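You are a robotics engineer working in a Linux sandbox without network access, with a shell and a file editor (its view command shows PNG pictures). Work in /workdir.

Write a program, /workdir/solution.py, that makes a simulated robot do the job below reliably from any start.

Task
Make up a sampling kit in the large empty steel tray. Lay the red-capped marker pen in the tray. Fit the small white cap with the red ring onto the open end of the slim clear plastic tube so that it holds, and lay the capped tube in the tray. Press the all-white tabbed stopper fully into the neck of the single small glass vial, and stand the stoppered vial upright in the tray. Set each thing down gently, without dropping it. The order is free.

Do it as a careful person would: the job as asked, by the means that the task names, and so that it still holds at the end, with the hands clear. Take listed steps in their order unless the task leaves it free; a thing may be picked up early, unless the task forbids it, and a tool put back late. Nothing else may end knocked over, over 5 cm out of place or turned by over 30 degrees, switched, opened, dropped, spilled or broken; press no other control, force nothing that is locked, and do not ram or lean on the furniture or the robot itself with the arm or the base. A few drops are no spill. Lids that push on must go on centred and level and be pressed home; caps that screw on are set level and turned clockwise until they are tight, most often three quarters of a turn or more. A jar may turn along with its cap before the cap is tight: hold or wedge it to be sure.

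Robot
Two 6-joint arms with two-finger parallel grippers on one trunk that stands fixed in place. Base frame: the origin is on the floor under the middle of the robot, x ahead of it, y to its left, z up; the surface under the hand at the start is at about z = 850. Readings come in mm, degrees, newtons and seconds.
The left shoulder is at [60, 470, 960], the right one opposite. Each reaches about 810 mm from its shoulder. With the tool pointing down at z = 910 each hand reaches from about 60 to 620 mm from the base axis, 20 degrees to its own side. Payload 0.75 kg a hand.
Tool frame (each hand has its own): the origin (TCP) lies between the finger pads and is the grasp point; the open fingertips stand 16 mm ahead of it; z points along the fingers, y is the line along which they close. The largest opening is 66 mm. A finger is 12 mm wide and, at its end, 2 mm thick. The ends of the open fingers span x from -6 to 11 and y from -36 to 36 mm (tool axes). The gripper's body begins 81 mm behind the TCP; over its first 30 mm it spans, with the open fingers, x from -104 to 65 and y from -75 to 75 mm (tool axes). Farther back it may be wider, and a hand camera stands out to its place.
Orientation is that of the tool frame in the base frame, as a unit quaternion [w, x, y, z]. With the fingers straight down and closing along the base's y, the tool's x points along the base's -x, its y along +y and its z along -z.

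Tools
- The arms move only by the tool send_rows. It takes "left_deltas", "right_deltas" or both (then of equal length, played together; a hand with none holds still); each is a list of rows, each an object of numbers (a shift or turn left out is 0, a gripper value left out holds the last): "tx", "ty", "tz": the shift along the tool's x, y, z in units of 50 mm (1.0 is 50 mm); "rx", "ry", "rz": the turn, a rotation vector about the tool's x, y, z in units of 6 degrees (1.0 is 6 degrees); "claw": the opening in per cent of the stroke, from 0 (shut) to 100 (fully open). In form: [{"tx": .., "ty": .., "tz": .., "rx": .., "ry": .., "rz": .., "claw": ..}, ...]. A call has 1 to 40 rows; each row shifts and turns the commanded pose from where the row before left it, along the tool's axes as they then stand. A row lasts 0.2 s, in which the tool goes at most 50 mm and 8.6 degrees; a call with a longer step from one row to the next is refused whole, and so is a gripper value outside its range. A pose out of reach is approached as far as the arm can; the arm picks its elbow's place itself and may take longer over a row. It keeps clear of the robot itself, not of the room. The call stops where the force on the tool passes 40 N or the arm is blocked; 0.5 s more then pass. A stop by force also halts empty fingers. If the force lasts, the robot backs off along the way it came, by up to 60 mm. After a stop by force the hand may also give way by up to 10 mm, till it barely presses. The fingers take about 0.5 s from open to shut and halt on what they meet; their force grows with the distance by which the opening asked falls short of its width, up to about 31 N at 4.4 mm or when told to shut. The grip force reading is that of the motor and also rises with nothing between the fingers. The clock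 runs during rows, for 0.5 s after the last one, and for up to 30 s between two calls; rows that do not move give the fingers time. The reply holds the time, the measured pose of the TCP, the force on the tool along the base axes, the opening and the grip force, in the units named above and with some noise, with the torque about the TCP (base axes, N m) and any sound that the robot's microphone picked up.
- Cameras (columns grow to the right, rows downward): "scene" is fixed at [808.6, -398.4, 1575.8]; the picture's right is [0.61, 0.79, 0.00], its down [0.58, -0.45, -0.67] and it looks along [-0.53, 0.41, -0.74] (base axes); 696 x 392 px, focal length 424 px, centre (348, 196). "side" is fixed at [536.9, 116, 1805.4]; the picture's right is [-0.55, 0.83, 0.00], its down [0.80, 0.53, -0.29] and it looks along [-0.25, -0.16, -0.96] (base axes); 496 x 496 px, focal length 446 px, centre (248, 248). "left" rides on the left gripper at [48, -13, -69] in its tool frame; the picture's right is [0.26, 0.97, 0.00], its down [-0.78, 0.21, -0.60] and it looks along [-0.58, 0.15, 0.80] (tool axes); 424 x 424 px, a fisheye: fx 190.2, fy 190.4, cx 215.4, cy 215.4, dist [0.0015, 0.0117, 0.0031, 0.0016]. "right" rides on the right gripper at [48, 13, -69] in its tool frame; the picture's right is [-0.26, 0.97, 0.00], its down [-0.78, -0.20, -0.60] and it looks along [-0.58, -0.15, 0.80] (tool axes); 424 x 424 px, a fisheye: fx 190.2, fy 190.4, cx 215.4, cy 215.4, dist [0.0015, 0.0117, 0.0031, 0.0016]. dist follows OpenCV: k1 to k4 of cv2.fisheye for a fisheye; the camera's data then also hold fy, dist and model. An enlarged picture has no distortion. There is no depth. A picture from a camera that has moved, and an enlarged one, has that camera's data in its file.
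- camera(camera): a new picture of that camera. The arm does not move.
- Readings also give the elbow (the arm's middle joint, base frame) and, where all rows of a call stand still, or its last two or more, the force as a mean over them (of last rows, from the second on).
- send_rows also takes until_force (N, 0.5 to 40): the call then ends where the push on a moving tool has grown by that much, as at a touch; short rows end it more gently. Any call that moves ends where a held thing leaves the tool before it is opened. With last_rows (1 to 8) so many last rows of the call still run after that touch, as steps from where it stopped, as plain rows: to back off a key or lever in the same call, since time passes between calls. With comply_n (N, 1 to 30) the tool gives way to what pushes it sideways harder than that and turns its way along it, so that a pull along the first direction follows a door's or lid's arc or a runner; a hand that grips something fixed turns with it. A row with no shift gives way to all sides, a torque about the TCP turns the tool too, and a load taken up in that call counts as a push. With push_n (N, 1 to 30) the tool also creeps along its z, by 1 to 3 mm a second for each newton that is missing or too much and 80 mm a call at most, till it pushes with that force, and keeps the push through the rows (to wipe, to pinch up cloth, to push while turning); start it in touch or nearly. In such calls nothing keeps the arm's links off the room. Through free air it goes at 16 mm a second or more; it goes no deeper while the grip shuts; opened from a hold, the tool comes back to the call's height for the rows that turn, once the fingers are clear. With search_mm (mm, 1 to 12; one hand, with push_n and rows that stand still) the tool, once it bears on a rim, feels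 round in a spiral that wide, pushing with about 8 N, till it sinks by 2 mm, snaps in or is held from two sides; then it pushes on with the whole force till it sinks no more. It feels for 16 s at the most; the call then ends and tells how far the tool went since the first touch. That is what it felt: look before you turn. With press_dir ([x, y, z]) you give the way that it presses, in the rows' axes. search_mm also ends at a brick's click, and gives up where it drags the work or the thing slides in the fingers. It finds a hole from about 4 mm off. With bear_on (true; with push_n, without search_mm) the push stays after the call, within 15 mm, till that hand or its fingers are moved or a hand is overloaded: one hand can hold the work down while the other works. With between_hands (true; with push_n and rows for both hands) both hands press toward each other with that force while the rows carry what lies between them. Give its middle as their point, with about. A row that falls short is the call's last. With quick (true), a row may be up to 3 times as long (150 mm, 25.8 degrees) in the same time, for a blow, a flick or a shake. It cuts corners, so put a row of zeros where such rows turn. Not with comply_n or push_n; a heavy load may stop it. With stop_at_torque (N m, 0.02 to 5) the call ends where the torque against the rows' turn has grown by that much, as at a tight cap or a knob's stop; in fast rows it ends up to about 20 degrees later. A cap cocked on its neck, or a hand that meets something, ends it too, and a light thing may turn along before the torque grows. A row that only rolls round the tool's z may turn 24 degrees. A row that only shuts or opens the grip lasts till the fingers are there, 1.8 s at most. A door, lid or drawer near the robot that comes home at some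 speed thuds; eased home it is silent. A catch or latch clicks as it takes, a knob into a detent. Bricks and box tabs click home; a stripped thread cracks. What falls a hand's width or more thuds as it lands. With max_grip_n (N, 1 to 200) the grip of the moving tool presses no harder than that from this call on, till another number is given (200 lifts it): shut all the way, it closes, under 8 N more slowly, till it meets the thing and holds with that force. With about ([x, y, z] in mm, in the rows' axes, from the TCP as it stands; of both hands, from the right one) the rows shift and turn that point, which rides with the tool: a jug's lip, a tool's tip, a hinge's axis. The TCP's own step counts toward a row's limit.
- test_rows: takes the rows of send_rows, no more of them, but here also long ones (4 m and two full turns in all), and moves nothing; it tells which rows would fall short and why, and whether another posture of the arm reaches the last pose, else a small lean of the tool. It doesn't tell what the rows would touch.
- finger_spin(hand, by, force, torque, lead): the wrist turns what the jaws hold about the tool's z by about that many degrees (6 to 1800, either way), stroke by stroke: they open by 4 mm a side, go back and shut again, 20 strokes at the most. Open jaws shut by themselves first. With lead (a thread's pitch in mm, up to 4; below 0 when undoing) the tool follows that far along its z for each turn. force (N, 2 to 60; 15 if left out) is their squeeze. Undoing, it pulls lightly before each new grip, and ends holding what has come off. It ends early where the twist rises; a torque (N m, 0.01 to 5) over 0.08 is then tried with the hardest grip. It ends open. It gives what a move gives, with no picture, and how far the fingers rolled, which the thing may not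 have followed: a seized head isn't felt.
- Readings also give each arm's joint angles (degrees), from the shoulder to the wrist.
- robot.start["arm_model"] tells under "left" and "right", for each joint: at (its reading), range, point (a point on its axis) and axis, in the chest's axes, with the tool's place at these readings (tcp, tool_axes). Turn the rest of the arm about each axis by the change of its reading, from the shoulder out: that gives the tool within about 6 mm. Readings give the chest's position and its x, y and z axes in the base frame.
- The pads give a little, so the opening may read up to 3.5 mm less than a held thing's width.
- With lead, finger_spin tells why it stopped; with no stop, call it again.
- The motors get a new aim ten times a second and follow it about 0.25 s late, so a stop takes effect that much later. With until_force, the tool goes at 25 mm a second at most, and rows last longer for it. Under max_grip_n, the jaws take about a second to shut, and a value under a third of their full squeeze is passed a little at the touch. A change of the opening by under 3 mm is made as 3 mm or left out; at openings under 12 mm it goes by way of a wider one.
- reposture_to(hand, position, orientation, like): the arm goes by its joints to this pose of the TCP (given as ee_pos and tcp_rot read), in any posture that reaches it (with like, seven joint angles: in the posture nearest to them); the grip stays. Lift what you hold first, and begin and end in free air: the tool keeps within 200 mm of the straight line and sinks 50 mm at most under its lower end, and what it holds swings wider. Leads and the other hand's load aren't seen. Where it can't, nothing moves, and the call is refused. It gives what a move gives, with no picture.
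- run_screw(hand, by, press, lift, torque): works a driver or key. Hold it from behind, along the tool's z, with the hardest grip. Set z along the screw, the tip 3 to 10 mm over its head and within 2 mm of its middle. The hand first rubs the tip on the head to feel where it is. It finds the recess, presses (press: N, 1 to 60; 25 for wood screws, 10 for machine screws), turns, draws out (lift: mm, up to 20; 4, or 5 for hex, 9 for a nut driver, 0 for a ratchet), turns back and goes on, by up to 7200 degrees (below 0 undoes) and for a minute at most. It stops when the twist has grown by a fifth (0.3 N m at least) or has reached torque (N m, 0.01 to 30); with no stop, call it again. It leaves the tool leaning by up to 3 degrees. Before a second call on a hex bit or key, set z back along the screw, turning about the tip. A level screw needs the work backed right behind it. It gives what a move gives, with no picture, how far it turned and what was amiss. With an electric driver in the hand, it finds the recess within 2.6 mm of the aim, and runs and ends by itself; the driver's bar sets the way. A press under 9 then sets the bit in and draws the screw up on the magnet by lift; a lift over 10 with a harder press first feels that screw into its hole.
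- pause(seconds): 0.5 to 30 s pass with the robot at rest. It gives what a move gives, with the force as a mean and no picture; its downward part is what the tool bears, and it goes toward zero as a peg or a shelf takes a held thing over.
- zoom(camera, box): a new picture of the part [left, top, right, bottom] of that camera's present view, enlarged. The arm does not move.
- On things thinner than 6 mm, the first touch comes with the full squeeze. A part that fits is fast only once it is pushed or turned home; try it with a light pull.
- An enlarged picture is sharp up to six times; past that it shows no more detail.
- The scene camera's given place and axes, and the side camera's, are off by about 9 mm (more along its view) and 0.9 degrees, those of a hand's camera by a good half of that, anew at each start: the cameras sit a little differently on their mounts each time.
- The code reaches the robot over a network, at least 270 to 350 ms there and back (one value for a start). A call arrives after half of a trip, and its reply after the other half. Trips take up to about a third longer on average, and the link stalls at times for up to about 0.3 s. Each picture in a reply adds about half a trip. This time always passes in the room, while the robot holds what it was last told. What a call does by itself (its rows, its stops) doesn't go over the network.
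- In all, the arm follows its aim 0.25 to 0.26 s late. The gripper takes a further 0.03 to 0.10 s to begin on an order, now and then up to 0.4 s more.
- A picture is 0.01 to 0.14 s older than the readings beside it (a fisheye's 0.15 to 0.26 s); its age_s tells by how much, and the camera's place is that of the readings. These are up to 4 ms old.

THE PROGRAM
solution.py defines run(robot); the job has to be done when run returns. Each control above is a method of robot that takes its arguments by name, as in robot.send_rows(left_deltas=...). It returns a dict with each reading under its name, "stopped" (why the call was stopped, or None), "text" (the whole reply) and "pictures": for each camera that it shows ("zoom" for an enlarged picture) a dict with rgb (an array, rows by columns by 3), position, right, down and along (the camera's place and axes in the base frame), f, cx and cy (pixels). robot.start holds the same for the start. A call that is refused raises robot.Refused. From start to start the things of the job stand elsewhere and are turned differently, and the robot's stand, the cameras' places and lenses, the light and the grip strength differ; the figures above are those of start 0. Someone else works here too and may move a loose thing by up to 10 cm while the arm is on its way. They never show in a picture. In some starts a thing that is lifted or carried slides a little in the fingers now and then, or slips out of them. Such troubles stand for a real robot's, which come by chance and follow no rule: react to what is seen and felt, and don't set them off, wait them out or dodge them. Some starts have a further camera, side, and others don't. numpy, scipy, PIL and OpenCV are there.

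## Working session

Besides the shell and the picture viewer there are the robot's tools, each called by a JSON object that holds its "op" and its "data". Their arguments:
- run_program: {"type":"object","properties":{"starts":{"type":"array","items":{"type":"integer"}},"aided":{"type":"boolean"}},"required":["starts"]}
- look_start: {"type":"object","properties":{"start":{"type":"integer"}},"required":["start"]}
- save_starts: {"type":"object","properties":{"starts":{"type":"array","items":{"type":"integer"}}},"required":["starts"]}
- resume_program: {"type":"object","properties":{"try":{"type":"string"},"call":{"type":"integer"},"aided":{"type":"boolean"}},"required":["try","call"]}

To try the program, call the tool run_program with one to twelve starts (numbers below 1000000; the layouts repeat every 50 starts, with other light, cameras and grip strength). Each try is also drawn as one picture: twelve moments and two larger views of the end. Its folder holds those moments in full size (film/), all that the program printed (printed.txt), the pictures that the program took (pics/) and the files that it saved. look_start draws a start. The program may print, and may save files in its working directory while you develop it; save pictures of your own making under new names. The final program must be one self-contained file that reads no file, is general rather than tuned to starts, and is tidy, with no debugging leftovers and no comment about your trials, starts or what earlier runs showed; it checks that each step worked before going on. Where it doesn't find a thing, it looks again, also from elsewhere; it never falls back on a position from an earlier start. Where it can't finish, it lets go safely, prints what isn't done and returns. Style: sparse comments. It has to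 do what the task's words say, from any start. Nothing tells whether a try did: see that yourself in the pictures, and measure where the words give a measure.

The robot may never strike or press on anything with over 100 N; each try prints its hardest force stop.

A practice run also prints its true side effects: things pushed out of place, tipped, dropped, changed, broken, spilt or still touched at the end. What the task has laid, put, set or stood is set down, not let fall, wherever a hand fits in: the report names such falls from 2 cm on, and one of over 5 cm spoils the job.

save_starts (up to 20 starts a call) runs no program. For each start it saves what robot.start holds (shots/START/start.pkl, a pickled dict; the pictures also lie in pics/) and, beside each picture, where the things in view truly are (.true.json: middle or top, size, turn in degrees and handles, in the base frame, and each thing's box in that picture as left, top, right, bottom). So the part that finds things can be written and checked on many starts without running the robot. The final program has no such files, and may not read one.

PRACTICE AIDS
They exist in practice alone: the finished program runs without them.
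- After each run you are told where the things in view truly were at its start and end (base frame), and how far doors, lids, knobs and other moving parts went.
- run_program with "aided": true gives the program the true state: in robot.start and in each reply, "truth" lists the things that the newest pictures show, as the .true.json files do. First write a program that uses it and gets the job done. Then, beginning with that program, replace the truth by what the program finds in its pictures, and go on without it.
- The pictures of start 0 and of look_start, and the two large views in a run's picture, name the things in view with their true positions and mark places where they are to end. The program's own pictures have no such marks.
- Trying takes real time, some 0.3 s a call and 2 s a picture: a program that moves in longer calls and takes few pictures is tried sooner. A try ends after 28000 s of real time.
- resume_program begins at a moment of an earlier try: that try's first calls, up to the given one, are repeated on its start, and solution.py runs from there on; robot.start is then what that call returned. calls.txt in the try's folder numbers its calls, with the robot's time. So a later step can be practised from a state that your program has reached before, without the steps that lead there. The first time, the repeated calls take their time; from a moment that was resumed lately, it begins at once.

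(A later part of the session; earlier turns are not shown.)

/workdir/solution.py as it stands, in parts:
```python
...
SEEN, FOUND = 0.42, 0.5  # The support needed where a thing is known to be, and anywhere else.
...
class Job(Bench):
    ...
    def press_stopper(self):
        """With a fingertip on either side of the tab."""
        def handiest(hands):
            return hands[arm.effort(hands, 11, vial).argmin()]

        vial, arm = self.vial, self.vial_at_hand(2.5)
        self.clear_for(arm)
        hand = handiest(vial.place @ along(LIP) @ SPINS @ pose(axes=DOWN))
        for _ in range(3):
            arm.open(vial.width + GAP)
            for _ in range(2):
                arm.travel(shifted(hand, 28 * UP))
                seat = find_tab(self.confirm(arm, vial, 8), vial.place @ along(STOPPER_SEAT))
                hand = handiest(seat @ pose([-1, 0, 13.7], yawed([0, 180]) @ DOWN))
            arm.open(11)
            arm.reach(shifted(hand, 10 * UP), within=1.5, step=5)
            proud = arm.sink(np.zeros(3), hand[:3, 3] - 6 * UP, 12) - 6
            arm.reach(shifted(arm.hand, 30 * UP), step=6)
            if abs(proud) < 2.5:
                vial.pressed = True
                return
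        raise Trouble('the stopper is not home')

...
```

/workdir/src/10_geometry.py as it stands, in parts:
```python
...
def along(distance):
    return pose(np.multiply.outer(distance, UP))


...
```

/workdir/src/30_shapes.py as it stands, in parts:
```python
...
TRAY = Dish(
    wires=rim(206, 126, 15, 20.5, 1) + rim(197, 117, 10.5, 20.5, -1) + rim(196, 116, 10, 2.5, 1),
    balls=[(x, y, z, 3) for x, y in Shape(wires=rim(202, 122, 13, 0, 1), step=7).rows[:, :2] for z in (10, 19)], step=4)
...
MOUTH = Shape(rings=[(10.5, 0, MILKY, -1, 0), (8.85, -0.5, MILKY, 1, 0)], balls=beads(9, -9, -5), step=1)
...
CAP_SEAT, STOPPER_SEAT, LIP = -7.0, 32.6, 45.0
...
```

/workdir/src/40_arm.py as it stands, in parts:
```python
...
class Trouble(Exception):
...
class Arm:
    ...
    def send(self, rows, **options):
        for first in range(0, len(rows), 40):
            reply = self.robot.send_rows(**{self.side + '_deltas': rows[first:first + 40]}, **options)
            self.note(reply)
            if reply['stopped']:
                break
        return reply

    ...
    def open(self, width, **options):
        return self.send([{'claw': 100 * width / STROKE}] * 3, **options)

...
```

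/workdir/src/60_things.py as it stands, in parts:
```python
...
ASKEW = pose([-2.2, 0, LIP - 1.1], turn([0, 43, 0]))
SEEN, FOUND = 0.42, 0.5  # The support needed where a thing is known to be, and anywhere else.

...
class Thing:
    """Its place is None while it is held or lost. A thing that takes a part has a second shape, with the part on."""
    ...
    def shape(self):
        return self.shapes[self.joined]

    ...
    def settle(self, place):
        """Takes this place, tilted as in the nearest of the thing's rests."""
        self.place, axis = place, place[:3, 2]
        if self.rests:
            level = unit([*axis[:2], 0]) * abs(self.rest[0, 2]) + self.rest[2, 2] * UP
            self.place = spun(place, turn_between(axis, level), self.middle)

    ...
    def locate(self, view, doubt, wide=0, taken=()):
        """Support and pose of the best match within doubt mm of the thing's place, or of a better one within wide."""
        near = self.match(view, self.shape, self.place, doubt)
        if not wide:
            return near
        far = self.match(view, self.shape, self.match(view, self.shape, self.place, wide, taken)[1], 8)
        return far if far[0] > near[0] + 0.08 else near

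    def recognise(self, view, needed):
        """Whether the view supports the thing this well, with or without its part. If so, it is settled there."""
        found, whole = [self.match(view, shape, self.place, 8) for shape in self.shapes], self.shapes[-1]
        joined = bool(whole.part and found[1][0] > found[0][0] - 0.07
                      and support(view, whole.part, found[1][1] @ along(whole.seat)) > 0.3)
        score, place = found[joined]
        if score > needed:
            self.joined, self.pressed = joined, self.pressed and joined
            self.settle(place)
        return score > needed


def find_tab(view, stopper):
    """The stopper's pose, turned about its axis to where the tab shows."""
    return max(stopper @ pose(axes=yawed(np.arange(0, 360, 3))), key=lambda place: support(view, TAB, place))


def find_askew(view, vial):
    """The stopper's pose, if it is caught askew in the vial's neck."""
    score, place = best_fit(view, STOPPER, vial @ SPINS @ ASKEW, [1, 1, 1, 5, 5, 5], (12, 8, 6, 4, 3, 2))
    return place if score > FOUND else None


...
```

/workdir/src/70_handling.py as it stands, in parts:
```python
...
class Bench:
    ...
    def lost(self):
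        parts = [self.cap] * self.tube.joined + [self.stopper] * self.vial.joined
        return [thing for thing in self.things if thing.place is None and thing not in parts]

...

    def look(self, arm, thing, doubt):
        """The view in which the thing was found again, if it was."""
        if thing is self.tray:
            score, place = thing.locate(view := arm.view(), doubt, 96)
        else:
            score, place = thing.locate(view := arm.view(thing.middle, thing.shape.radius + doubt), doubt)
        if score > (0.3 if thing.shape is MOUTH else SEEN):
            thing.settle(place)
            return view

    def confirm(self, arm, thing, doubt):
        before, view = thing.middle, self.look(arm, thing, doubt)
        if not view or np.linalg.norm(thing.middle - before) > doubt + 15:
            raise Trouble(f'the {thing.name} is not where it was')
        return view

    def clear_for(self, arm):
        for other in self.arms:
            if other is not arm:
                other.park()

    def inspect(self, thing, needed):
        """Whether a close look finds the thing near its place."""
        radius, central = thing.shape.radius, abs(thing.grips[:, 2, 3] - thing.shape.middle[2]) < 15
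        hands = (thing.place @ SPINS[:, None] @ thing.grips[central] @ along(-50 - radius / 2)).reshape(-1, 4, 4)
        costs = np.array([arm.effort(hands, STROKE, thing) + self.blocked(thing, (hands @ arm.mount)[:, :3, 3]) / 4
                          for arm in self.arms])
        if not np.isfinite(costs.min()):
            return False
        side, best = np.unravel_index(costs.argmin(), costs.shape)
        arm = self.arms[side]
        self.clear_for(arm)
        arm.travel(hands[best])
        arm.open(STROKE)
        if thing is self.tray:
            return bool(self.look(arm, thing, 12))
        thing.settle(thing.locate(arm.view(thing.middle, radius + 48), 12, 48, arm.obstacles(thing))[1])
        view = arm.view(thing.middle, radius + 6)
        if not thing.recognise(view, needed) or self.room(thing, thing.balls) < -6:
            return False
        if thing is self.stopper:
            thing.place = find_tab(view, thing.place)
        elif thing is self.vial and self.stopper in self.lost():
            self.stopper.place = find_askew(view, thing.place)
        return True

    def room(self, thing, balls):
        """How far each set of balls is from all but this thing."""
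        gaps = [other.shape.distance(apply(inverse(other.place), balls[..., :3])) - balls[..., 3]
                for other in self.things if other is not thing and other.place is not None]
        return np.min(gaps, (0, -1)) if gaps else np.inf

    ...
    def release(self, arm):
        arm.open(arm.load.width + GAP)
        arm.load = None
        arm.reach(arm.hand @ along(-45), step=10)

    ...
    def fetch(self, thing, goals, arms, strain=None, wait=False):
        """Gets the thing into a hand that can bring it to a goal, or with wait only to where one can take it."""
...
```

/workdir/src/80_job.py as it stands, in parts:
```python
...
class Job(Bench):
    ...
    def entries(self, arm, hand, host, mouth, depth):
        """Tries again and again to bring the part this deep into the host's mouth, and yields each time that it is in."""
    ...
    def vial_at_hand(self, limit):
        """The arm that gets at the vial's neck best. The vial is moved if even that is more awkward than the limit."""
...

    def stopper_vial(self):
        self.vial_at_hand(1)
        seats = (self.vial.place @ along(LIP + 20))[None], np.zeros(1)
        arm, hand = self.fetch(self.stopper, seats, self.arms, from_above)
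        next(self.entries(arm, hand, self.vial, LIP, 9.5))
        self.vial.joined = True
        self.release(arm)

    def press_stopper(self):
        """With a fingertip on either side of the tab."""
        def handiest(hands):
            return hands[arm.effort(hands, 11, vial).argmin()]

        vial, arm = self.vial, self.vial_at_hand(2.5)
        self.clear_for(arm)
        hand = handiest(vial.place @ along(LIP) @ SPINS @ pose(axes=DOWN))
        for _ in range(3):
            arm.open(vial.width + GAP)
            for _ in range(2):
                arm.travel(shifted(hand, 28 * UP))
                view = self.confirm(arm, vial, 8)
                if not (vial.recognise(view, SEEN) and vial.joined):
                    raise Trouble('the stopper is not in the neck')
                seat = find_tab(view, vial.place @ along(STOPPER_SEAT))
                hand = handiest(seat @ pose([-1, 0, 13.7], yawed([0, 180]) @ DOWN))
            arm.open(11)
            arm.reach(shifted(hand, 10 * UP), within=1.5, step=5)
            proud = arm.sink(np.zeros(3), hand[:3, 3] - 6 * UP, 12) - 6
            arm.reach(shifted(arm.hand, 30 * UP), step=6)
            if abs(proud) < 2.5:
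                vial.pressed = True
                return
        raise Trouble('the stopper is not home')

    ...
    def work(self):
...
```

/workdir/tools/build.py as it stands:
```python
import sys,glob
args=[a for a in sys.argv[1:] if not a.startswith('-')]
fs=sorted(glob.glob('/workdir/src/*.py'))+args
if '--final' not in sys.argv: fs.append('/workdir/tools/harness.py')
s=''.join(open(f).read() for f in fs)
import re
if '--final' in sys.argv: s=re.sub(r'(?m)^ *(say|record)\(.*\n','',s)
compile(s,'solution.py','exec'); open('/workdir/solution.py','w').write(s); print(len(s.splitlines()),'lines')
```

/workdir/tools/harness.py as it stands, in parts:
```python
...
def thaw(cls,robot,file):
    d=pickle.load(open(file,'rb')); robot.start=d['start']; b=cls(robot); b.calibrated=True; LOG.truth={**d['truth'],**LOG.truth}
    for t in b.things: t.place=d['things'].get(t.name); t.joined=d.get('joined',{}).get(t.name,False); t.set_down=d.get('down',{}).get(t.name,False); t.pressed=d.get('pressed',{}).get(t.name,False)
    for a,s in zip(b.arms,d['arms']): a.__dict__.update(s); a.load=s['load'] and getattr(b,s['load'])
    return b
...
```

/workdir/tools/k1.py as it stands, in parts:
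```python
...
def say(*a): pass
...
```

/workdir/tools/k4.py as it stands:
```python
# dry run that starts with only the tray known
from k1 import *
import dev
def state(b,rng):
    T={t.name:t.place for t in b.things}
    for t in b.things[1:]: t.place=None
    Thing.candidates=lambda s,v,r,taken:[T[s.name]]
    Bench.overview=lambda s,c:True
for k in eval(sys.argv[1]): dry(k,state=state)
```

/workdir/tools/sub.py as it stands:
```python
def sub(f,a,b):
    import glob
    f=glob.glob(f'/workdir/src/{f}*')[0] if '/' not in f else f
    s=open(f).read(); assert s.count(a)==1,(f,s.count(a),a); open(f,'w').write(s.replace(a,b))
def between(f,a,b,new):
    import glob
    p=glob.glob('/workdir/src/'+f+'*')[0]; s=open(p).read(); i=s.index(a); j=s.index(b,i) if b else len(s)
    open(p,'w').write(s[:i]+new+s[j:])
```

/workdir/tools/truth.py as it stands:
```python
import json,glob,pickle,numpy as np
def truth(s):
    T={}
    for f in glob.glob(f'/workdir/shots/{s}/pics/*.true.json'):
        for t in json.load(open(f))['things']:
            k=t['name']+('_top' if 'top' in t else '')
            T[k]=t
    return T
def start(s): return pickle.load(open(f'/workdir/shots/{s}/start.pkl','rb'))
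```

View /workdir/v/a.png

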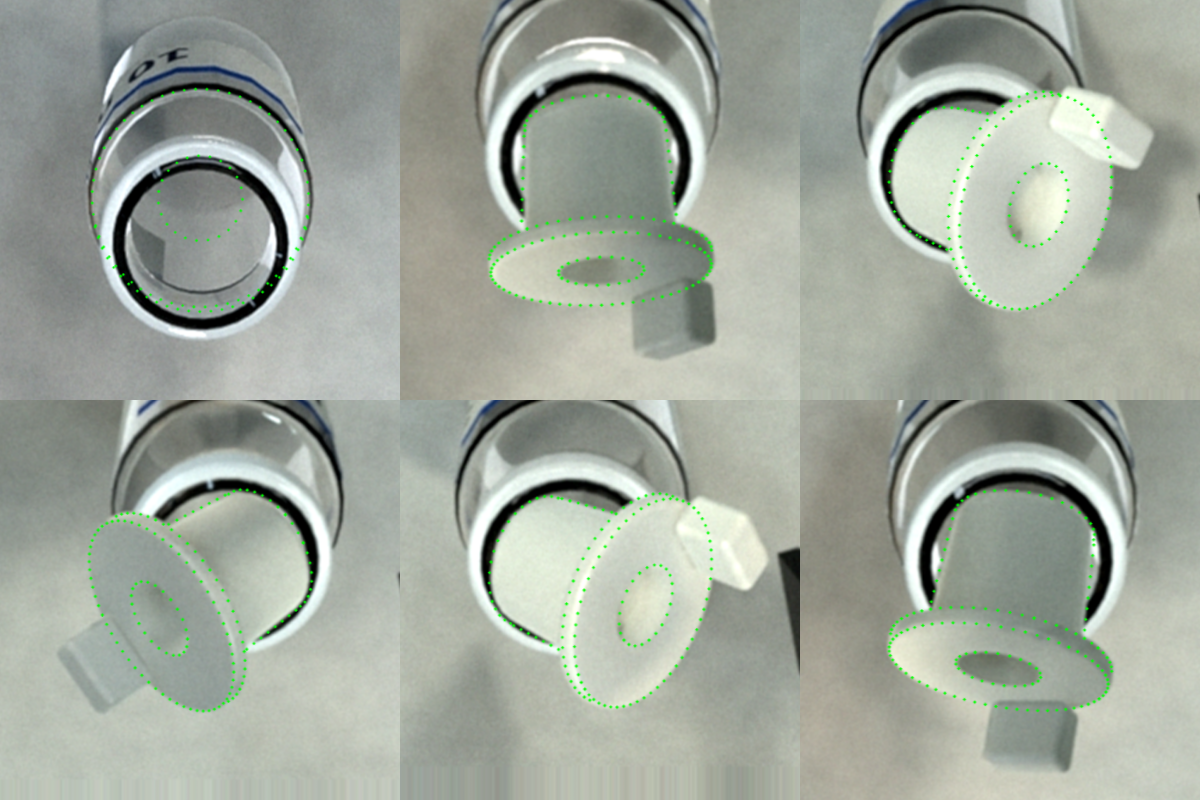

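```bash
cd /workdir; python3 - <<'E'
import sys; sys.path.insert(0,'tools')
from sub import sub, between
sub('70','''        elif thing is self.vial and self.stopper in self.lost():
            self.stopper.place = find_askew(view, thing.place)
''','')
sub('80','''                view = self.confirm(arm, vial, 8)
                if not (vial.recognise(view, SEEN) and vial.joined):
                    raise Trouble('the stopper is not in the neck')
                seat = find_tab(view, vial.place @ along(STOPPER_SEAT))
''','''                seat = find_tab(self.confirm(arm, vial, 8), vial.place @ along(STOPPER_SEAT))
''')
between('80',"    def stopper_vial(self):","    def press_stopper",'''    def stopper_vial(self):
        vial, stopper = self.vial, self.stopper
        self.vial_at_hand(1)
        arm, hand = self.fetch(stopper, (vial.place[None] @ along(LIP + 20), np.zeros(1)), self.arms, from_above)
        next(self.entries(arm, hand, vial, LIP, 9.5))
        self.release(arm)
        view = arm.view(vial.middle, vial.shape.radius + 8)
        if not (vial.recognise(view, SEEN) and vial.joined):
            stopper.place = find_askew(view, vial.place)
            raise Trouble('the stopper is not in the neck')

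''')
E
cat exp/e16.py; grep -n "tray (" runs/03[013]*/diag.txt | grep -v "(96) 0.[6-9]" | cut -c1-140 | head -30
```

```text
def run(robot):
    b=thaw(Job,robot,'/workdir/runs/026_start1/state_1.pkl')
    try:
        while steps := b.left_to_do():
            next(iter(steps.values()))()
        b.survey(); say(list(b.left_to_do()))
    except Trouble as t: say('TROUBLE',t)
runs/030_start6/diag.txt:108:#455 t1106 look r tray (96) 0.56 moved [-0.5  0.1 -1.8] err [ 2.  -2.4 -0.9] tilt 0.0/0
runs/030_start7/diag.txt:35:#138 t435 look r tray (96) 0.51 moved [-0.   3.8 -0.6] err [ 3.8 12.7 -1.4] tilt 0.2/0
runs/031_start11/diag.txt:49:#176 t501 look r tray (96) 0.59 moved [-1.3  0.5  0.4] err [ 2.1 -3.4 -0.4] tilt 0.1/0
runs/031_start11/diag.txt:103:#389 t961 look r tray (96) 0.55 moved [-0.1  0.8 -0.2] err [ 3.2 -3.2 -0.8] tilt 0.2/0
runs/031_start13/diag.txt:105:#437 t1092 look r tray (96) 0.56 moved [-1.9  8.9 -1.3] err [ 1.5 -2.4 -0.8] tilt 0.1/0
runs/031_start9/diag.txt:37:#144 t466 look r tray (96) 0.58 moved [ 0.2  0.1 -1. ] err [-3.6  1.  -1.4] tilt 0.3/0
runs/031_start9/diag.txt:79:#321 t844 look r tray (96) 0.54 moved [0.6 0.2 1.1] err [-3.   1.2 -0.3] tilt 0.3/0
runs/033_start15/diag.txt:73:#291 t788 look r tray (96) 0.59 moved [ 0.5  1.1 -0.5] err [-0.2 -0.6  0.2] tilt 0.2/0
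runs/033_start16/diag.txt:27:#104 t340 look l tray (96) 0.59 moved [-0.6 -0.1  1. ] err [-2.5  0.3  0.3] tilt 0.2/0
runs/033_start17/diag.txt:47:#186 t526 look r tray (96) 0.53 moved [-0.3  0.5 -0.5] err [-0.5  1.1 -1.2] tilt 0.2/0
runs/033_start19/diag.txt:39:#152 t477 look r tray (96) 0.39 moved [-0.1  0.5 -0.5] err [-8.8  0.4 -0.7] tilt 0.1/0
runs/033_start19/diag.txt:103:#401 t1040 look r tray (96) 0.49 moved [ 0.4 -0.6  0.1] err [-8.6  0.6 -1. ] tilt 0.2/0
runs/033_start20/diag.txt:109:#514 t1217 look r tray (96) 0.58 moved [ 0.1 -0.5  0.7] err [ 3.   5.7 -1. ] tilt 0.2/0
```

```bash
cd /workdir; python3 - <<'E'
import sys; sys.path.insert(0,'tools')
from sub import sub, between
between('70',"    def look(self","    def clear_for",'''    def look(self, arm, thing, doubt, needed):
        """The view in which the thing was found again, if it was."""
        if thing is self.tray:
            score, place = thing.locate(view := arm.view(), doubt, 96)
        else:
            score, place = thing.locate(view := arm.view(thing.middle, thing.shape.radius + doubt), doubt)
        if score > needed:
            thing.settle(place)
            return view

    def confirm(self, arm, thing, doubt):
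        before, view = thing.middle, self.look(arm, thing, doubt, GLIMPSED if thing.shape in (MOUTH, TRAY) else SEEN)
        if not view or np.linalg.norm(thing.middle - before) > doubt + 15:
            raise Trouble(f'the {thing.name} is not where it was')
        return view

''')
sub('70',"self.look(arm, thing, 12))","self.look(arm, thing, 12, needed))")
sub('60',"SEEN, FOUND = 0.42, 0.5  # The support needed where a thing is known to be, and anywhere else.","GLIMPSED, SEEN, FOUND = 0.3, 0.42, 0.5  # The support needed if half hidden, at a known place, and anywhere else.")
sub('60',"@ along(whole.seat)) > 0.3)","@ along(whole.seat)) > GLIMPSED)")
E
cat > exp/e17.py <<'E'


def run(robot):
    b=thaw(Job,robot,'/workdir/runs/033_start16/state_4.pkl'); b.vial.joined=False
    arm=b.right; arm.send([{}]*2); vial,stopper=b.vial,b.stopper
    view = arm.view(vial.middle, vial.shape.radius + 8)
    if not (vial.recognise(view, SEEN) and vial.joined):
        stopper.place = find_askew(view, vial.place); say('ASKEW',stopper.place)
    for _ in range(3):
        try: b.work(); return
        except Trouble as t: say('TROUBLE',t)
E
python3 tools/build.py exp/e17.py; cd tools; timeout 500 python3 k1.py "range(0,4)" | tail -8
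```

```text
1522 linesTraceback (most recent call last):
  File "/workdir/tools/k1.py", line 68, in <module>
    for k in eval(sys.argv[1]): dry(k,len(sys.argv)>2,int(sys.argv[2]) if len(sys.argv)>2 else 0)
                                ~~~^^^^^^^^^^^^^^^^^^^^^^^^^^^^^^^^^^^^^^^^^^^^^^^^^^^^^^^^^^^^^^
  File "/workdir/tools/k1.py", line 63, in dry
    try: b.work(); res='ok'
         ~~~~~~^^
  File "/workdir/src/80_job.py", line 191, in work
    next(iter(steps.values()))()
    ~~~~~~~~~~~~~~~~~~~~~~~~~~^^
  File "/workdir/src/80_job.py", line 120, in stopper_vial
    stopper.place = find_askew(view, vial.place)
                    ~~~~~~~~~~^^^^^^^^^^^^^^^^^^
  File "/workdir/src/60_things.py", line 113, in find_askew
    score, place = best_fit(view, STOPPER, vial @ SPINS @ ASKEW, [1, 1, 1, 5, 5, 5], (12, 8, 6, 4, 3, 2))
                   ~~~~~~~~^^^^^^^^^^^^^^^^^^^^^^^^^^^^^^^^^^^^^^^^^^^^^^^^^^^^^^^^^^^^^^^^^^^^^^^^^^^^^^
  File "/workdir/src/20_vision.py", line 263, in best_fit
    fits = [fit(view, shape, place, doubt, reaches) for place in places]
            ~~~^^^^^^^^^^^^^^^^^^^^^^^^^^^^^^^^^^^^
  File "/workdir/src/20_vision.py", line 241, in fit
    points, pixels, normals, cues = outline(view, shape, place)
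                                    ~~~~~~~^^^^^^^^^^^^^^^^^^^^
  File "/workdir/src/20_vision.py", line 156, in outline
    rows = shape.edges((view.eye - place[:3, 3]) @ place[:3, :3])
                        ^^^^^^^^
AttributeError: 'bool' object has no attribute 'eye'
```

```bash
cd /workdir/tools; cat k1.py
```

```text
# kinematic dry run of the job planner
from dev import *
import truth as TR, collections
def say(*a): pass
def record(*a,**k): pass
class R:
    def __init__(s,start): s.start=start
    class Refused(Exception): pass
LOGS=[]; JOB=[None]; MING=collections.defaultdict(lambda:99); CTX=['']
def follow(s,path):
    path=np.array(path); b=JOB[0]
    if not s.chain.allows(path,-3).all(): LOGS.append('LIMIT %s %s %s'%(CTX[0],s.side,path[~s.chain.allows(path,-3)][0].round()))
    full=np.vstack([s.joints,path])
    if abs(np.diff(full,axis=0)).max()>40: LOGS.append('JUMP %s %s'%(CTX[0],abs(np.diff(full,axis=0)).max(0).round()))
    H=s.hand_at(path); B=placed(H,hand_balls(s.width)); parts=[('hand',B)]
    if s.load: parts.append(('load',placed(H@s.held,s.load.shape.balls)))
    for n,B in parts:
        for t in b.things:
            if t.place is not None and not (n=='load' and t is b.vial and s.load is b.stopper) and not (t is b.vial and n=='hand' and s.width<12):
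                g=(t.shape.distance(apply(inverse(t.place),B[...,:3]))-B[...,3]).min()
                if g<1: LOGS.append('HIT %s %s %s %s %.1f'%(CTX[0],n,s.load and s.load.name,t.name,g))
        if n=='hand' and (B[...,2]-B[...,3]).min()<BENCH-1: LOGS.append('BENCH %s %.1f'%(CTX[0],(B[...,2]-B[...,3]).min()))
        o=[a for a in b.arms if a is not s][0]; O=placed(o.hand,hand_balls(o.width))
        g=(np.linalg.norm(B[:,:,None,:3]-O[:,:3],axis=-1)-B[:,:,None,3]-O[:,3]).min()
        if g<3: LOGS.append('HANDS %s %s %.1f'%(CTX[0],n,g))
        if n=='hand' and ((B[...,0]+B[...,3]>680)&(B[...,2]<BENCH+200)).any(): LOGS.append('FAR %s %.0f'%(CTX[0],(B[...,0]+B[...,3]).max()))
        if n=='load': MING['high '+s.load.name]=min(MING['high '+s.load.name],-((B[...,2]-B[...,3]).min(1).max()-BENCH))
    s.joints=path[-1]
def opn(s,w,**k):
    b=JOB[0]
    s.width=w or min((t for t in b.things[1:] if t.place is not None),key=lambda t:t.shape.distance(apply(inverse(t.place),s.hand[:3,3]))).width
def sink(s,point,goal,force):
    left={5:12,6:0,22:5,12:6}[force]; s.heard+='snap'
    s.joints=s.joints_for(shifted(s.hand,goal+left*UP-apply(s.hand,point))); return left
Arm.follow=follow; Arm.open=opn; Arm.sink=sink; Arm.send=lambda *a,**k:None; Arm.view=lambda *a,**k:True
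Thing.locate=lambda s,*a:(1,shifted(s.grounded(s.place),RANDOM.normal(0,[0.01,0.01,1.]))) if s.rests else (1,s.place)
Thing.recognise=lambda s,v,n:True
import dev
dev.find_tab=lambda v,p:p@pose(axes=yawed(TABYAW[0])) if JOB[0].vial.joined else p
TABYAW=[0]
class J(Job):
    def see_held(s,arm): return True
    def take(s,arm,t,g): LOGS.append('%s:%s'%(arm.side[0],t.name)); CTX[0]='take '+t.name; super().take(arm,t,g); CTX[0]='after take '+t.name
    def put(s,arm,h): CTX[0]='put '+arm.load.name; super().put(arm,h); CTX[0]='after put'
    def plan(s,*a,**k):
        r=super().plan(*a,**k)
        if r[2] is None and r[4]: LOGS.append('%.0f'%r[0])
        return r
    def meeting(s,*a): r=super().meeting(*a); CTX[0]='meet'; return r
def dry(k,move=False,seed=0,state=None):
    st=TR.start(k); T=TR.truth(k); b=JOB[0]=J(R(st)); LOGS.clear(); MING.clear(); t0=time.time(); rng=np.random.default_rng(k+seed*100)
    for t in b.things: t.place=true_pose(T[[n for n in SHORT if SHORT[n]==t.name][0]])
    for a in b.arms: a.errors=rng.normal(0,Arm.DOUBT*.8)
    TABYAW[0]=rng.uniform(0,360)
    if move:
        t=b.things[rng.integers(1,6)]
        for _ in range(100):
            a=rng.uniform(0,6.28); p=shifted(t.place,rng.uniform(50,100)*np.array([np.cos(a),np.sin(a),0]))
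            B=placed(p,t.shape.balls)
            if b.room(t,B)>10 and not b.over_tray(t,p,5) and B[:,0].min()>200 and B[:,0].max()<600: t.place=p; LOGS.append('moved %s %s'%(t.name,t.middle[:2].round())); break
    if state: state(b,rng)
    b.calibrated=True
    try: b.work(); res='ok'
    except Trouble as t: res='TROUBLE %s'%t
    out=[x for i,x in enumerate(LOGS) if not i or x!=LOGS[i-1] or x[1:2]==':']
    print(k,res,'%.0fs'%(time.time()-t0),' '.join(out),'| high',{n[5:]:round(-v) for n,v in MING.items()},flush=True)
if __name__=='__main__':
    for k in eval(sys.argv[1]): dry(k,len(sys.argv)>2,int(sys.argv[2]) if len(sys.argv)>2 else 0)
```

```bash
cd /workdir/tools; python3 - <<'E'
s=open('k1.py').read()
s=s.replace("Thing.recognise=lambda s,v,n:True","""def rec(s,v,n):
    b=JOB[0]
    if s is b.vial and CTX[0]=='after take stopper' and b.stopper.place is None: s.joined=True
    return True
Thing.recognise=rec""")
open('k1.py','w').write(s)
E
timeout 550 python3 k1.py "range(0,5)" | tail -8; timeout 100 python3 k4.py "[3]" | tail -3
```

```text
0 ok 13s l:marker 3 r:cap 0 l:tube 1 l:tube 2 r:stopper 0 r:vial 2 | high {'marker': 37, 'cap': 153, 'tube': 38, 'stopper': 70, 'vial': 37}
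1 ok 17s l:marker r:marker 1 r:cap 0 l:tube 1 r:tube 0 r:stopper 0 r:vial 1 | high {'marker': 38, 'cap': 168, 'tube': 40, 'stopper': 70, 'vial': 39}
2 ok 14s l:marker r:marker 1 r:cap 0 l:tube 1 r:tube 1 r:stopper 0 r:vial 2 | high {'marker': 38, 'cap': 168, 'tube': 41, 'stopper': 71, 'vial': 37}
3 ok 10s l:marker 2 r:cap 0 l:tube 1 4 r:stopper LIMIT take stopper left [-53.  60.  30.   8.  83. 149.] LIMIT take stopper left [-52.  58.  31.   8.  83. 145.] 0 r:vial 3 | high {'marker': 38, 'cap': 168, 'tube': 41, 'stopper': 71, 'vial': 38}
4 ok 10s l:marker 1 r:cap 0 l:tube 1 r:stopper 0 r:vial 2 | high {'marker': 49, 'cap': 153, 'tube': 39, 'stopper': 70, 'vial': 38}
3 ok 10s l:marker 2 r:cap 0 l:tube 1 4 r:stopper 0 r:vial 3 | high {'marker': 38, 'cap': 153, 'tube': 37, 'stopper': 70, 'vial': 39}
```

{"op": "resume_program", "data": {"try": "033_start16", "call": 362, "aided": true}}

```text
start 16: the program ran to its end; ended at 1560 s after 302 calls; force stops 0; side effects: none; picture: runs/034_start16/film.png
truly, at the start (base frame, mm): marker pen middle [409.0, 133.0, 859.0], turned -13.0 degrees; steel instrument tray top [458.0, -15.0, 851.0], turned -92.0 degrees; plastic reservoir tube middle [298.0, 22.0, 859.0], turned -91.0 degrees; white tabbed stopper middle [301.0, -226.0, 860.0], turned -34.0 degrees; vial neck top [487.0, -230.0, 882.0], turned -56.0 degrees; empty glass vial middle [487.0, -230.0, 872.0], turned -56.0 degrees; red-ringed cap middle [250.0, -100.0, 864.0], turned -90.0 degrees; steel instrument tray middle [458.0, -15.0, 861.0], turned -92.0 degrees; top drawer middle [471.0, -20.0, 693.0], slid to 0.0 (shut 0.0, open 455.0); lab balance tare button middle [691.0, 120.0, 911.0], slid to -0.0 (shut 0.0, open 2.0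)
truly, at the end (base frame, mm): marker pen middle [466.0, 0.0, 860.0], turned -82.0 degrees; steel instrument tray top [458.0, -15.0, 851.0], turned -92.0 degrees; plastic reservoir tube middle [432.0, -21.0, 861.0], turned 4.0 degrees; white tabbed stopper middle [477.0, -96.0, 894.0], turned 56.0 degrees; vial neck top [478.0, -96.0, 884.0], turned -13.0 degrees; empty glass vial middle [478.0, -96.0, 874.0], turned -13.0 degrees; red-ringed cap middle [435.0, -80.0, 862.0], turned -174.0 degrees
truly, parts that move: top drawer slides from 0 (shut) to 455 (open) mm: 0 at the start, 0 to 0 on the way, 0 at the end; lab balance tare button slides from 0 (shut) to 2 (open) mm: -0 at the start, -0 to -0 on the way, -0 at the end; lab balance side door slides from 0 (shut) to 108 (open) mm: 0 at the start, 0 to 0 on the way, 0 at the end; front carton flap turns from 0 (shut) to 180 (open) degrees: 104 at the start, 104 to 104 on the way, 104 at the end; back carton flap turns from 0 (shut) to 180 (open) degrees: 104 at the start, 104 to 104 on the way, 104 at the end
```

```bash
cd /workdir; ls runs | tail -3; cut -c1-190 runs/034_start16/diag.txt
```

```text
033_start19
033_start20
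034_start16
#2 t886 look r vial (rec:.62:.51) 0.62 moved [ 1.7 -0.5 -1.3] err [-0.9  0.4 -1.6] tilt 0.6/0
#2 t886 ASKEW [[   0.68   -0.42    0.61  484.4 ]
 [   0.3     0.91    0.29 -230.56]
 [  -0.67   -0.01    0.74  891.32]
 [   0.      0.      0.      1.  ]]
#7 t895 look r tray (96) 0.71 moved [ 0.1 -0.9  0.8] err [-2.5 -0.1 -0.5] tilt 0.1/0
#11 t909 look l marker (48) 0.76 moved [ 0.2 -0.2 -0. ] err [-0.7  0.1 -0.9] tilt 89.8/0
#12 t909 look l marker (rec:.76) 0.76 moved [-0.6 -0.   0.7] err [-1.3  0.  -0.2] tilt 89.7/0
#17 t926 look r vial (48) 0.61 moved [0.6 0.3 0.9] err [-0.3  0.7 -0.7] tilt 0.4/0
#18 t926 look r vial (rec:.58:.44) 0.58 moved [ 0.   0.1 -0.5] err [-0.3  0.8 -1.2] tilt 0.5/0
#21 t934 look r stopper (48) 0.58 moved [-0.5 -0.5  2. ] err [-2.1 -0.2 -0.3] tilt 42.2/43
#22 t934 look r stopper (rec:.56) 0.56 moved [ 0.5  0.  -1.2] err [-1.5 -0.2 -1.5] tilt 43.0/43
#25 t943 look r tube (48) 0.56 moved [ 0.2 -1.7  1.2] err [-2.5 -0.  -1.1] tilt 88.8/89
#26 t943 look r tube (rec:.45:.49) 0.49 moved [ 0.4  0.4 -1.4] err [-2.1  0.4 -2.4] tilt 89.0/89
#26 t943 search vial
#41 t987 look r vial (48) 0.23 moved [-1.3 -2.4  0.3] err [ 119.2 -149.9    0.7] tilt 0.1/0
#42 t987 look r vial (rec:.17:.21) 0.17 moved [ 0.2  0.4 -1.2] err [ 119.4 -149.5   -0.5] tilt 0.2/0
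#46 t998 look r vial (48) 0.23 moved [-47.9  -6.7   0. ] err [ 84.7 -68.6 -10. ] tilt 89.9/0
#47 t998 look r vial (rec:.23:.20) 0.23 moved [-0.6  0.9 -0.5] err [ 84.1 -67.8 -10.5] tilt 90.1/0
#51 t1011 look r vial (48) 0.09 moved [-1.4 -0.5 -0.4] err [115.9 -30.8   0. ] tilt 0.0/0
#52 t1011 look r vial (rec:.12:.13) 0.12 moved [-0.5 -0.   0. ] err [115.4 -30.9   0.1] tilt 0.0/0
#55 t1019 look r vial (48) 0.60 moved [ 3.6  7.9 -0.6] err [-0.5  0.6 -0.2] tilt 0.2/0
#56 t1019 look r vial (rec:.56:.41) 0.56 moved [ 0.5  0.5 -0.6] err [ 0.1  1.1 -0.9] tilt 0.4/0
#61 t1031 look r vial (48) 0.33 moved [-59.5  -6.8  -0.4] err [108.9 -37.  -10.4] tilt 90.0/0
#62 t1031 look r vial (rec:.23:.19) 0.23 moved [-0.4 -0.4  0.3] err [108.5 -37.4 -10.1] tilt 90.0/0
#79 t1075 look r vial (48) 0.41 moved [-23.  -24.8  -2.2] err [-300.8   97.    -1.8] tilt 0.7/0
#80 t1075 look r vial (rec:.31:.37) 0.31 moved [ 1.8 -0.1 -1.4] err [-299.    96.8   -3.2] tilt 0.2/0
#84 t1086 look r vial (48) 0.37 moved [-9.5  1.7 -1.2] err [  74.4 -139.2  -11.2] tilt 90.0/0
#85 t1086 look r vial (rec:.35:.36) 0.35 moved [ 2.  -0.5 -1.3] err [  76.4 -139.7  -12.5] tilt 90.1/0
#90 t1100 look r vial (48) 0.65 moved [-6.  -6.5 -0.3] err [-0.5  0.4  0.1] tilt 0.2/0
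#91 t1100 look r vial (rec:.60:.51) 0.60 moved [ 0.3 -0.7 -0.8] err [-0.3 -0.3 -0.7] tilt 0.2/0
#96 t1117 look l vial (48) 0.43 moved [-10.5   2.   -1.1] err [-115.7  591.   -11.1] tilt 89.9/0
#97 t1117 look l vial (rec:.34:.32) 0.34 moved [-0.1  0.1  0.6] err [-115.8  591.1  -10.5] tilt 89.9/0
#102 t1132 look r vial (48) 0.40 moved [-24.9 -22.7  -0.8] err [-301.1  177.7   -0.4] tilt 1.0/0
#103 t1132 look r vial (rec:.29:.35) 0.29 moved [ 0.3 -4.4  0.5] err [-300.8  173.3    0.1] tilt 0.3/0
#108 t1146 look l vial (48) 0.40 moved [-23.5  15.4  -2.9] err [-89.8 631.8 -12.9] tilt 90.0/0
#109 t1146 look l vial (rec:.32:.31) 0.32 moved [ 0.  -0.6  0.8] err [-89.8 631.2 -12.2] tilt 90.0/0
#117 t1180 look r vial (48) 0.25 moved [  8.3 -11.2  -3.3] err [  95.5 -135.   -13.3] tilt 90.0/0
#118 t1180 look r vial (rec:.21:.19) 0.21 moved [-0.7 -0.7  1.5] err [  94.8 -135.7  -11.8] tilt 90.0/0
#122 t1193 look r vial (48) 0.70 moved [18.4 -7.  -2.6] err [ 0.1  0.5 -2.2] tilt 0.3/0
#123 t1193 look r vial (rec:.67:.54) 0.67 moved [-0.6 -0.2 -0.1] err [-0.5  0.3 -2.3] tilt 0.6/0
#123 t1193 STEP ['put the stopper in the vial']
#123 t1193 CHECKPOINT 3
#123 t1193 plan stopper 2.6 right [ 492. -227.  899.] tilt 7 -> [302. -28. 861.] tilt 36 False
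#126 t1200 look r stopper (10) 0.58 moved [-0.4  0.3  1.2] err [-1.9  0.1 -0.4] tilt 43.0/43
#129 t1205 look r stopper (5) 0.51 moved [ 0. -0. -0.] err [-1.8  0.  -0.4] tilt 43.4/43
#134 t1214 held r stopper w18.2 far0.63 0.63 moved [-1.5 -0.8  2. ] [ 1.2  0.  -0.7] err [-0.4  0.3 -2.5] tilt 43.5/43  
#134 t1214 plan stopper 2.0 right False -> [344. -59. 861.] tilt 36 False
#138 t1227 held r stopper w18.2 far0.68 0.67 moved [-0.6 -0.3  1.3] [ 0.1 -0.5 -0.1] err [-0.8  2.6 -2.2] tilt 0.6/0  
#159 t1267 sink r 5 left 9.6 n 20 miss [-0.49 -1.06] max 1.5 push 5.2 [ 3.9  4.4 11.2]
#162 t1272 look r stopper (12) 0.73 moved [-1.1 -0.2  0.1] err [-1.3  2.  -2. ] tilt 0.5/0
#162 t1272 plan stopper 0.0 right [345. -57. 858.] tilt 0 -> [ 488. -230.  922.] tilt 0 True
#167 t1282 look r stopper (10) 0.64 moved [ 0.1 -1.4  0.4] err [-1.2  0.6 -1.6] tilt 0.1/0
#169 t1285 look r stopper (5) 0.55 moved [-0.3 -0.4 -0. ] err [-1.5  0.2 -1.6] tilt 0.0/0
#175 t1296 held r stopper w18.2 far0.54 0.54 moved [-1.  -0.3  0.8] [-0.7 -1.4 -0. ] err [-1.   0.3 -2.9] tilt 1.5/1  
#175 t1296 plan stopper 0.0 right False -> [ 487. -230.  922.] tilt 2 True
#179 t1305 held r stopper w18.2 far0.62 0.62 moved [-0.5 -0.1  0.8] [0.6 1.1 0. ] err [-0.1  1.1 -2.3] tilt 1.1/1  
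#180 t1305 look r vial (10) 0.77 moved [ 0.2  0.8 -0.5] err [-1.3  1.1 -2.8] tilt 0.5/0
#182 t1310 held r stopper w18.2 far0.60 0.60 moved [-0.2 -0.1  0.4] [-0.5  0.5 -0.4] err [-1.   1.6 -3.2] tilt 0.7/1  
#183 t1310 look r vial (4) 0.71 moved [-0.3 -0.1  0. ] err [-1.6  1.  -2.8] tilt 0.4/0
#202 t1348 sink r 6 left 0.2 n 19 miss [0.33 0.38] max 1.1 push 0.0 [-7.7 -4.1  1.2]
#205 t1352 look r vial (rec:.47:.61) 0.61 moved [-0.5 -0.8  1.6] err [-1.   0.2 -1.2] tilt 0.4/0
#205 t1352 JOINED vial True
#205 t1352 STEP ['press the stopper home']
#205 t1352 CHECKPOINT 4
#208 t1358 look r vial (8) 0.61 moved [ 0.2 -0.   0.4] err [-0.9  0.2 -0.8] tilt 0.4/0
#210 t1365 look r vial (8) 0.66 moved [-0.6  0.4 -0.8] err [-1.4  0.6 -1.6] tilt 0.2/0
#238 t1418 sink r 12 left 6.1 n 25 miss [0.23 0.63] max 0.7 push 12.5 [ 3.4  1.7 20.7]
#239 t1421 STEP ['stand the vial in the tray']
#239 t1421 CHECKPOINT 5
#239 t1421 plan vial 1.1 right [ 488. -228.  867.] tilt 15 -> [475. -89. 870.] tilt 15 True
#243 t1430 look r vial (10) 0.64 moved [1. 0. 0.] err [-0.4  0.6 -1.6] tilt 0.2/0
#245 t1433 look r vial (5) 0.55 moved [-0.6  0.  -0. ] err [-1.   0.7 -1.6] tilt 0.3/0
#250 t1442 held r vial w22.8 far0.65 0.65 moved [-1.5 -0.4  0.1] [-0.  -0.2  0.2] err [ 0.8  1.1 -2. ] tilt 0.0/0  
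#250 t1442 plan vial 1.1 right False -> [477. -91. 869.] tilt 15 True
#254 t1452 look r tray (96) 0.55 moved [ 0.4 -3.3  0.4] err [-2.1 -3.4 -0.2] tilt 0.0/0
#255 t1452 held r vial w22.8 far0.63 0.61 moved [-0.  -0.1  0. ] [ 0.3 -0.  -0. ] err [-0.8  1.6 -3.1] tilt 0.6/0  kept
#278 t1499 sink r 5 left 9.8 n 22 miss [-0.17 -0.47] max 1.3 push 5.1 [-3.3 -2.8  9.4]
#281 t1503 look r vial (12) 0.59 moved [-0.3 -1.1  0.4] err [-1.3  0.5 -2.2] tilt 0.6/0
#281 t1503 STEP []
#281 t1503 CHECKPOINT 6
#285 t1510 look r tray (96) 0.74 moved [-0.5  3.  -0.3] err [-2.5 -0.4 -0.5] tilt 0.1/0
#289 t1523 look l marker (48) 0.76 moved [ 0.7  0.5 -0.7] err [-0.6  0.6 -0.9] tilt 89.9/0
#290 t1523 look l marker (rec:.77) 0.77 moved [-0.2  0.   0.6] err [-0.9  0.6 -0.3] tilt 89.7/0
#295 t1540 look r vial (48) 0.67 moved [ 1.2  0.  -1.1] err [-0.1  0.5 -3.3] tilt 0.4/0
#296 t1540 look r vial (rec:.41:.57) 0.57 moved [-0.9 -0.3  0.9] err [-1.   0.1 -2.4] tilt 0.6/0
#299 t1548 look r tube (48) 0.56 moved [-0.7 -0.3  1.3] err [-2.8  0.1 -1.1] tilt 88.8/89
#300 t1548 look r tube (rec:.44:.48) 0.48 moved [ 0.4  0.6 -1.2] err [-2.5  0.7 -2.4] tilt 88.9/89
#302 t1560 end; cpu 115
```

```bash
cd /workdir; python3 - <<'E'
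import sys; sys.path.insert(0,'tools')
from sub import sub, between
sub('70',"self.room(thing, thing.balls) < -6","self.room(thing, thing.balls) < -9")
E
python3 tools/build.py; cat tools/d.py
```

```text
1511 lines
import sys,re,glob
# brief diag
for run in [r for a in sys.argv[1:] for r in sorted(glob.glob('/workdir/runs/'+a+'*'))]:
    print('==',run[14:]); out=[]
    for l in open(run+'/diag.txt'):
        l=l.rstrip(); w=l.split()
        if not l.startswith('#'): print(l); continue
        k=w[2]
        if k in('look','held'):
            sc=float(re.search(r' (\d\.\d\d) moved',l).group(1)); m=re.search(r'err \[(.*?)\] tilt ([\d.]+)/(\d+)',l)
            mv=re.search(r'moved \[(.*?)\]',l); mv=max(abs(float(x)) for x in mv.group(1).split()) if mv else 0
            bad=sc<.44 or (k=='held' and mv>2.5) or 'FAR' in l or (m and max(abs(float(x)) for x in m.group(1).split())>15)
            if bad: print(re.sub(r' +',' ',l))
        elif k=='sink':
            if w[4] in('6','22','12'): print(' '.join(w[:1]+w[2:9]))
        elif k=='plan':
            if 'inf' in l: print(l)
        elif k=='CHECKPOINT' or (k=='fingers' and float(w[4])>.75) or (k=='search' and not out): pass
        elif k=='STEP': out.append(1); print(w[0],w[1],l[l.index('['):][:22],end=' ')
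        elif k=='cal': print(' '.join(w[:5]),'max',max(float(x) for x in re.search(r'\[(.*?)\]',l).group(1).split()))
        else: print(re.sub(r' +',' ',l))
```

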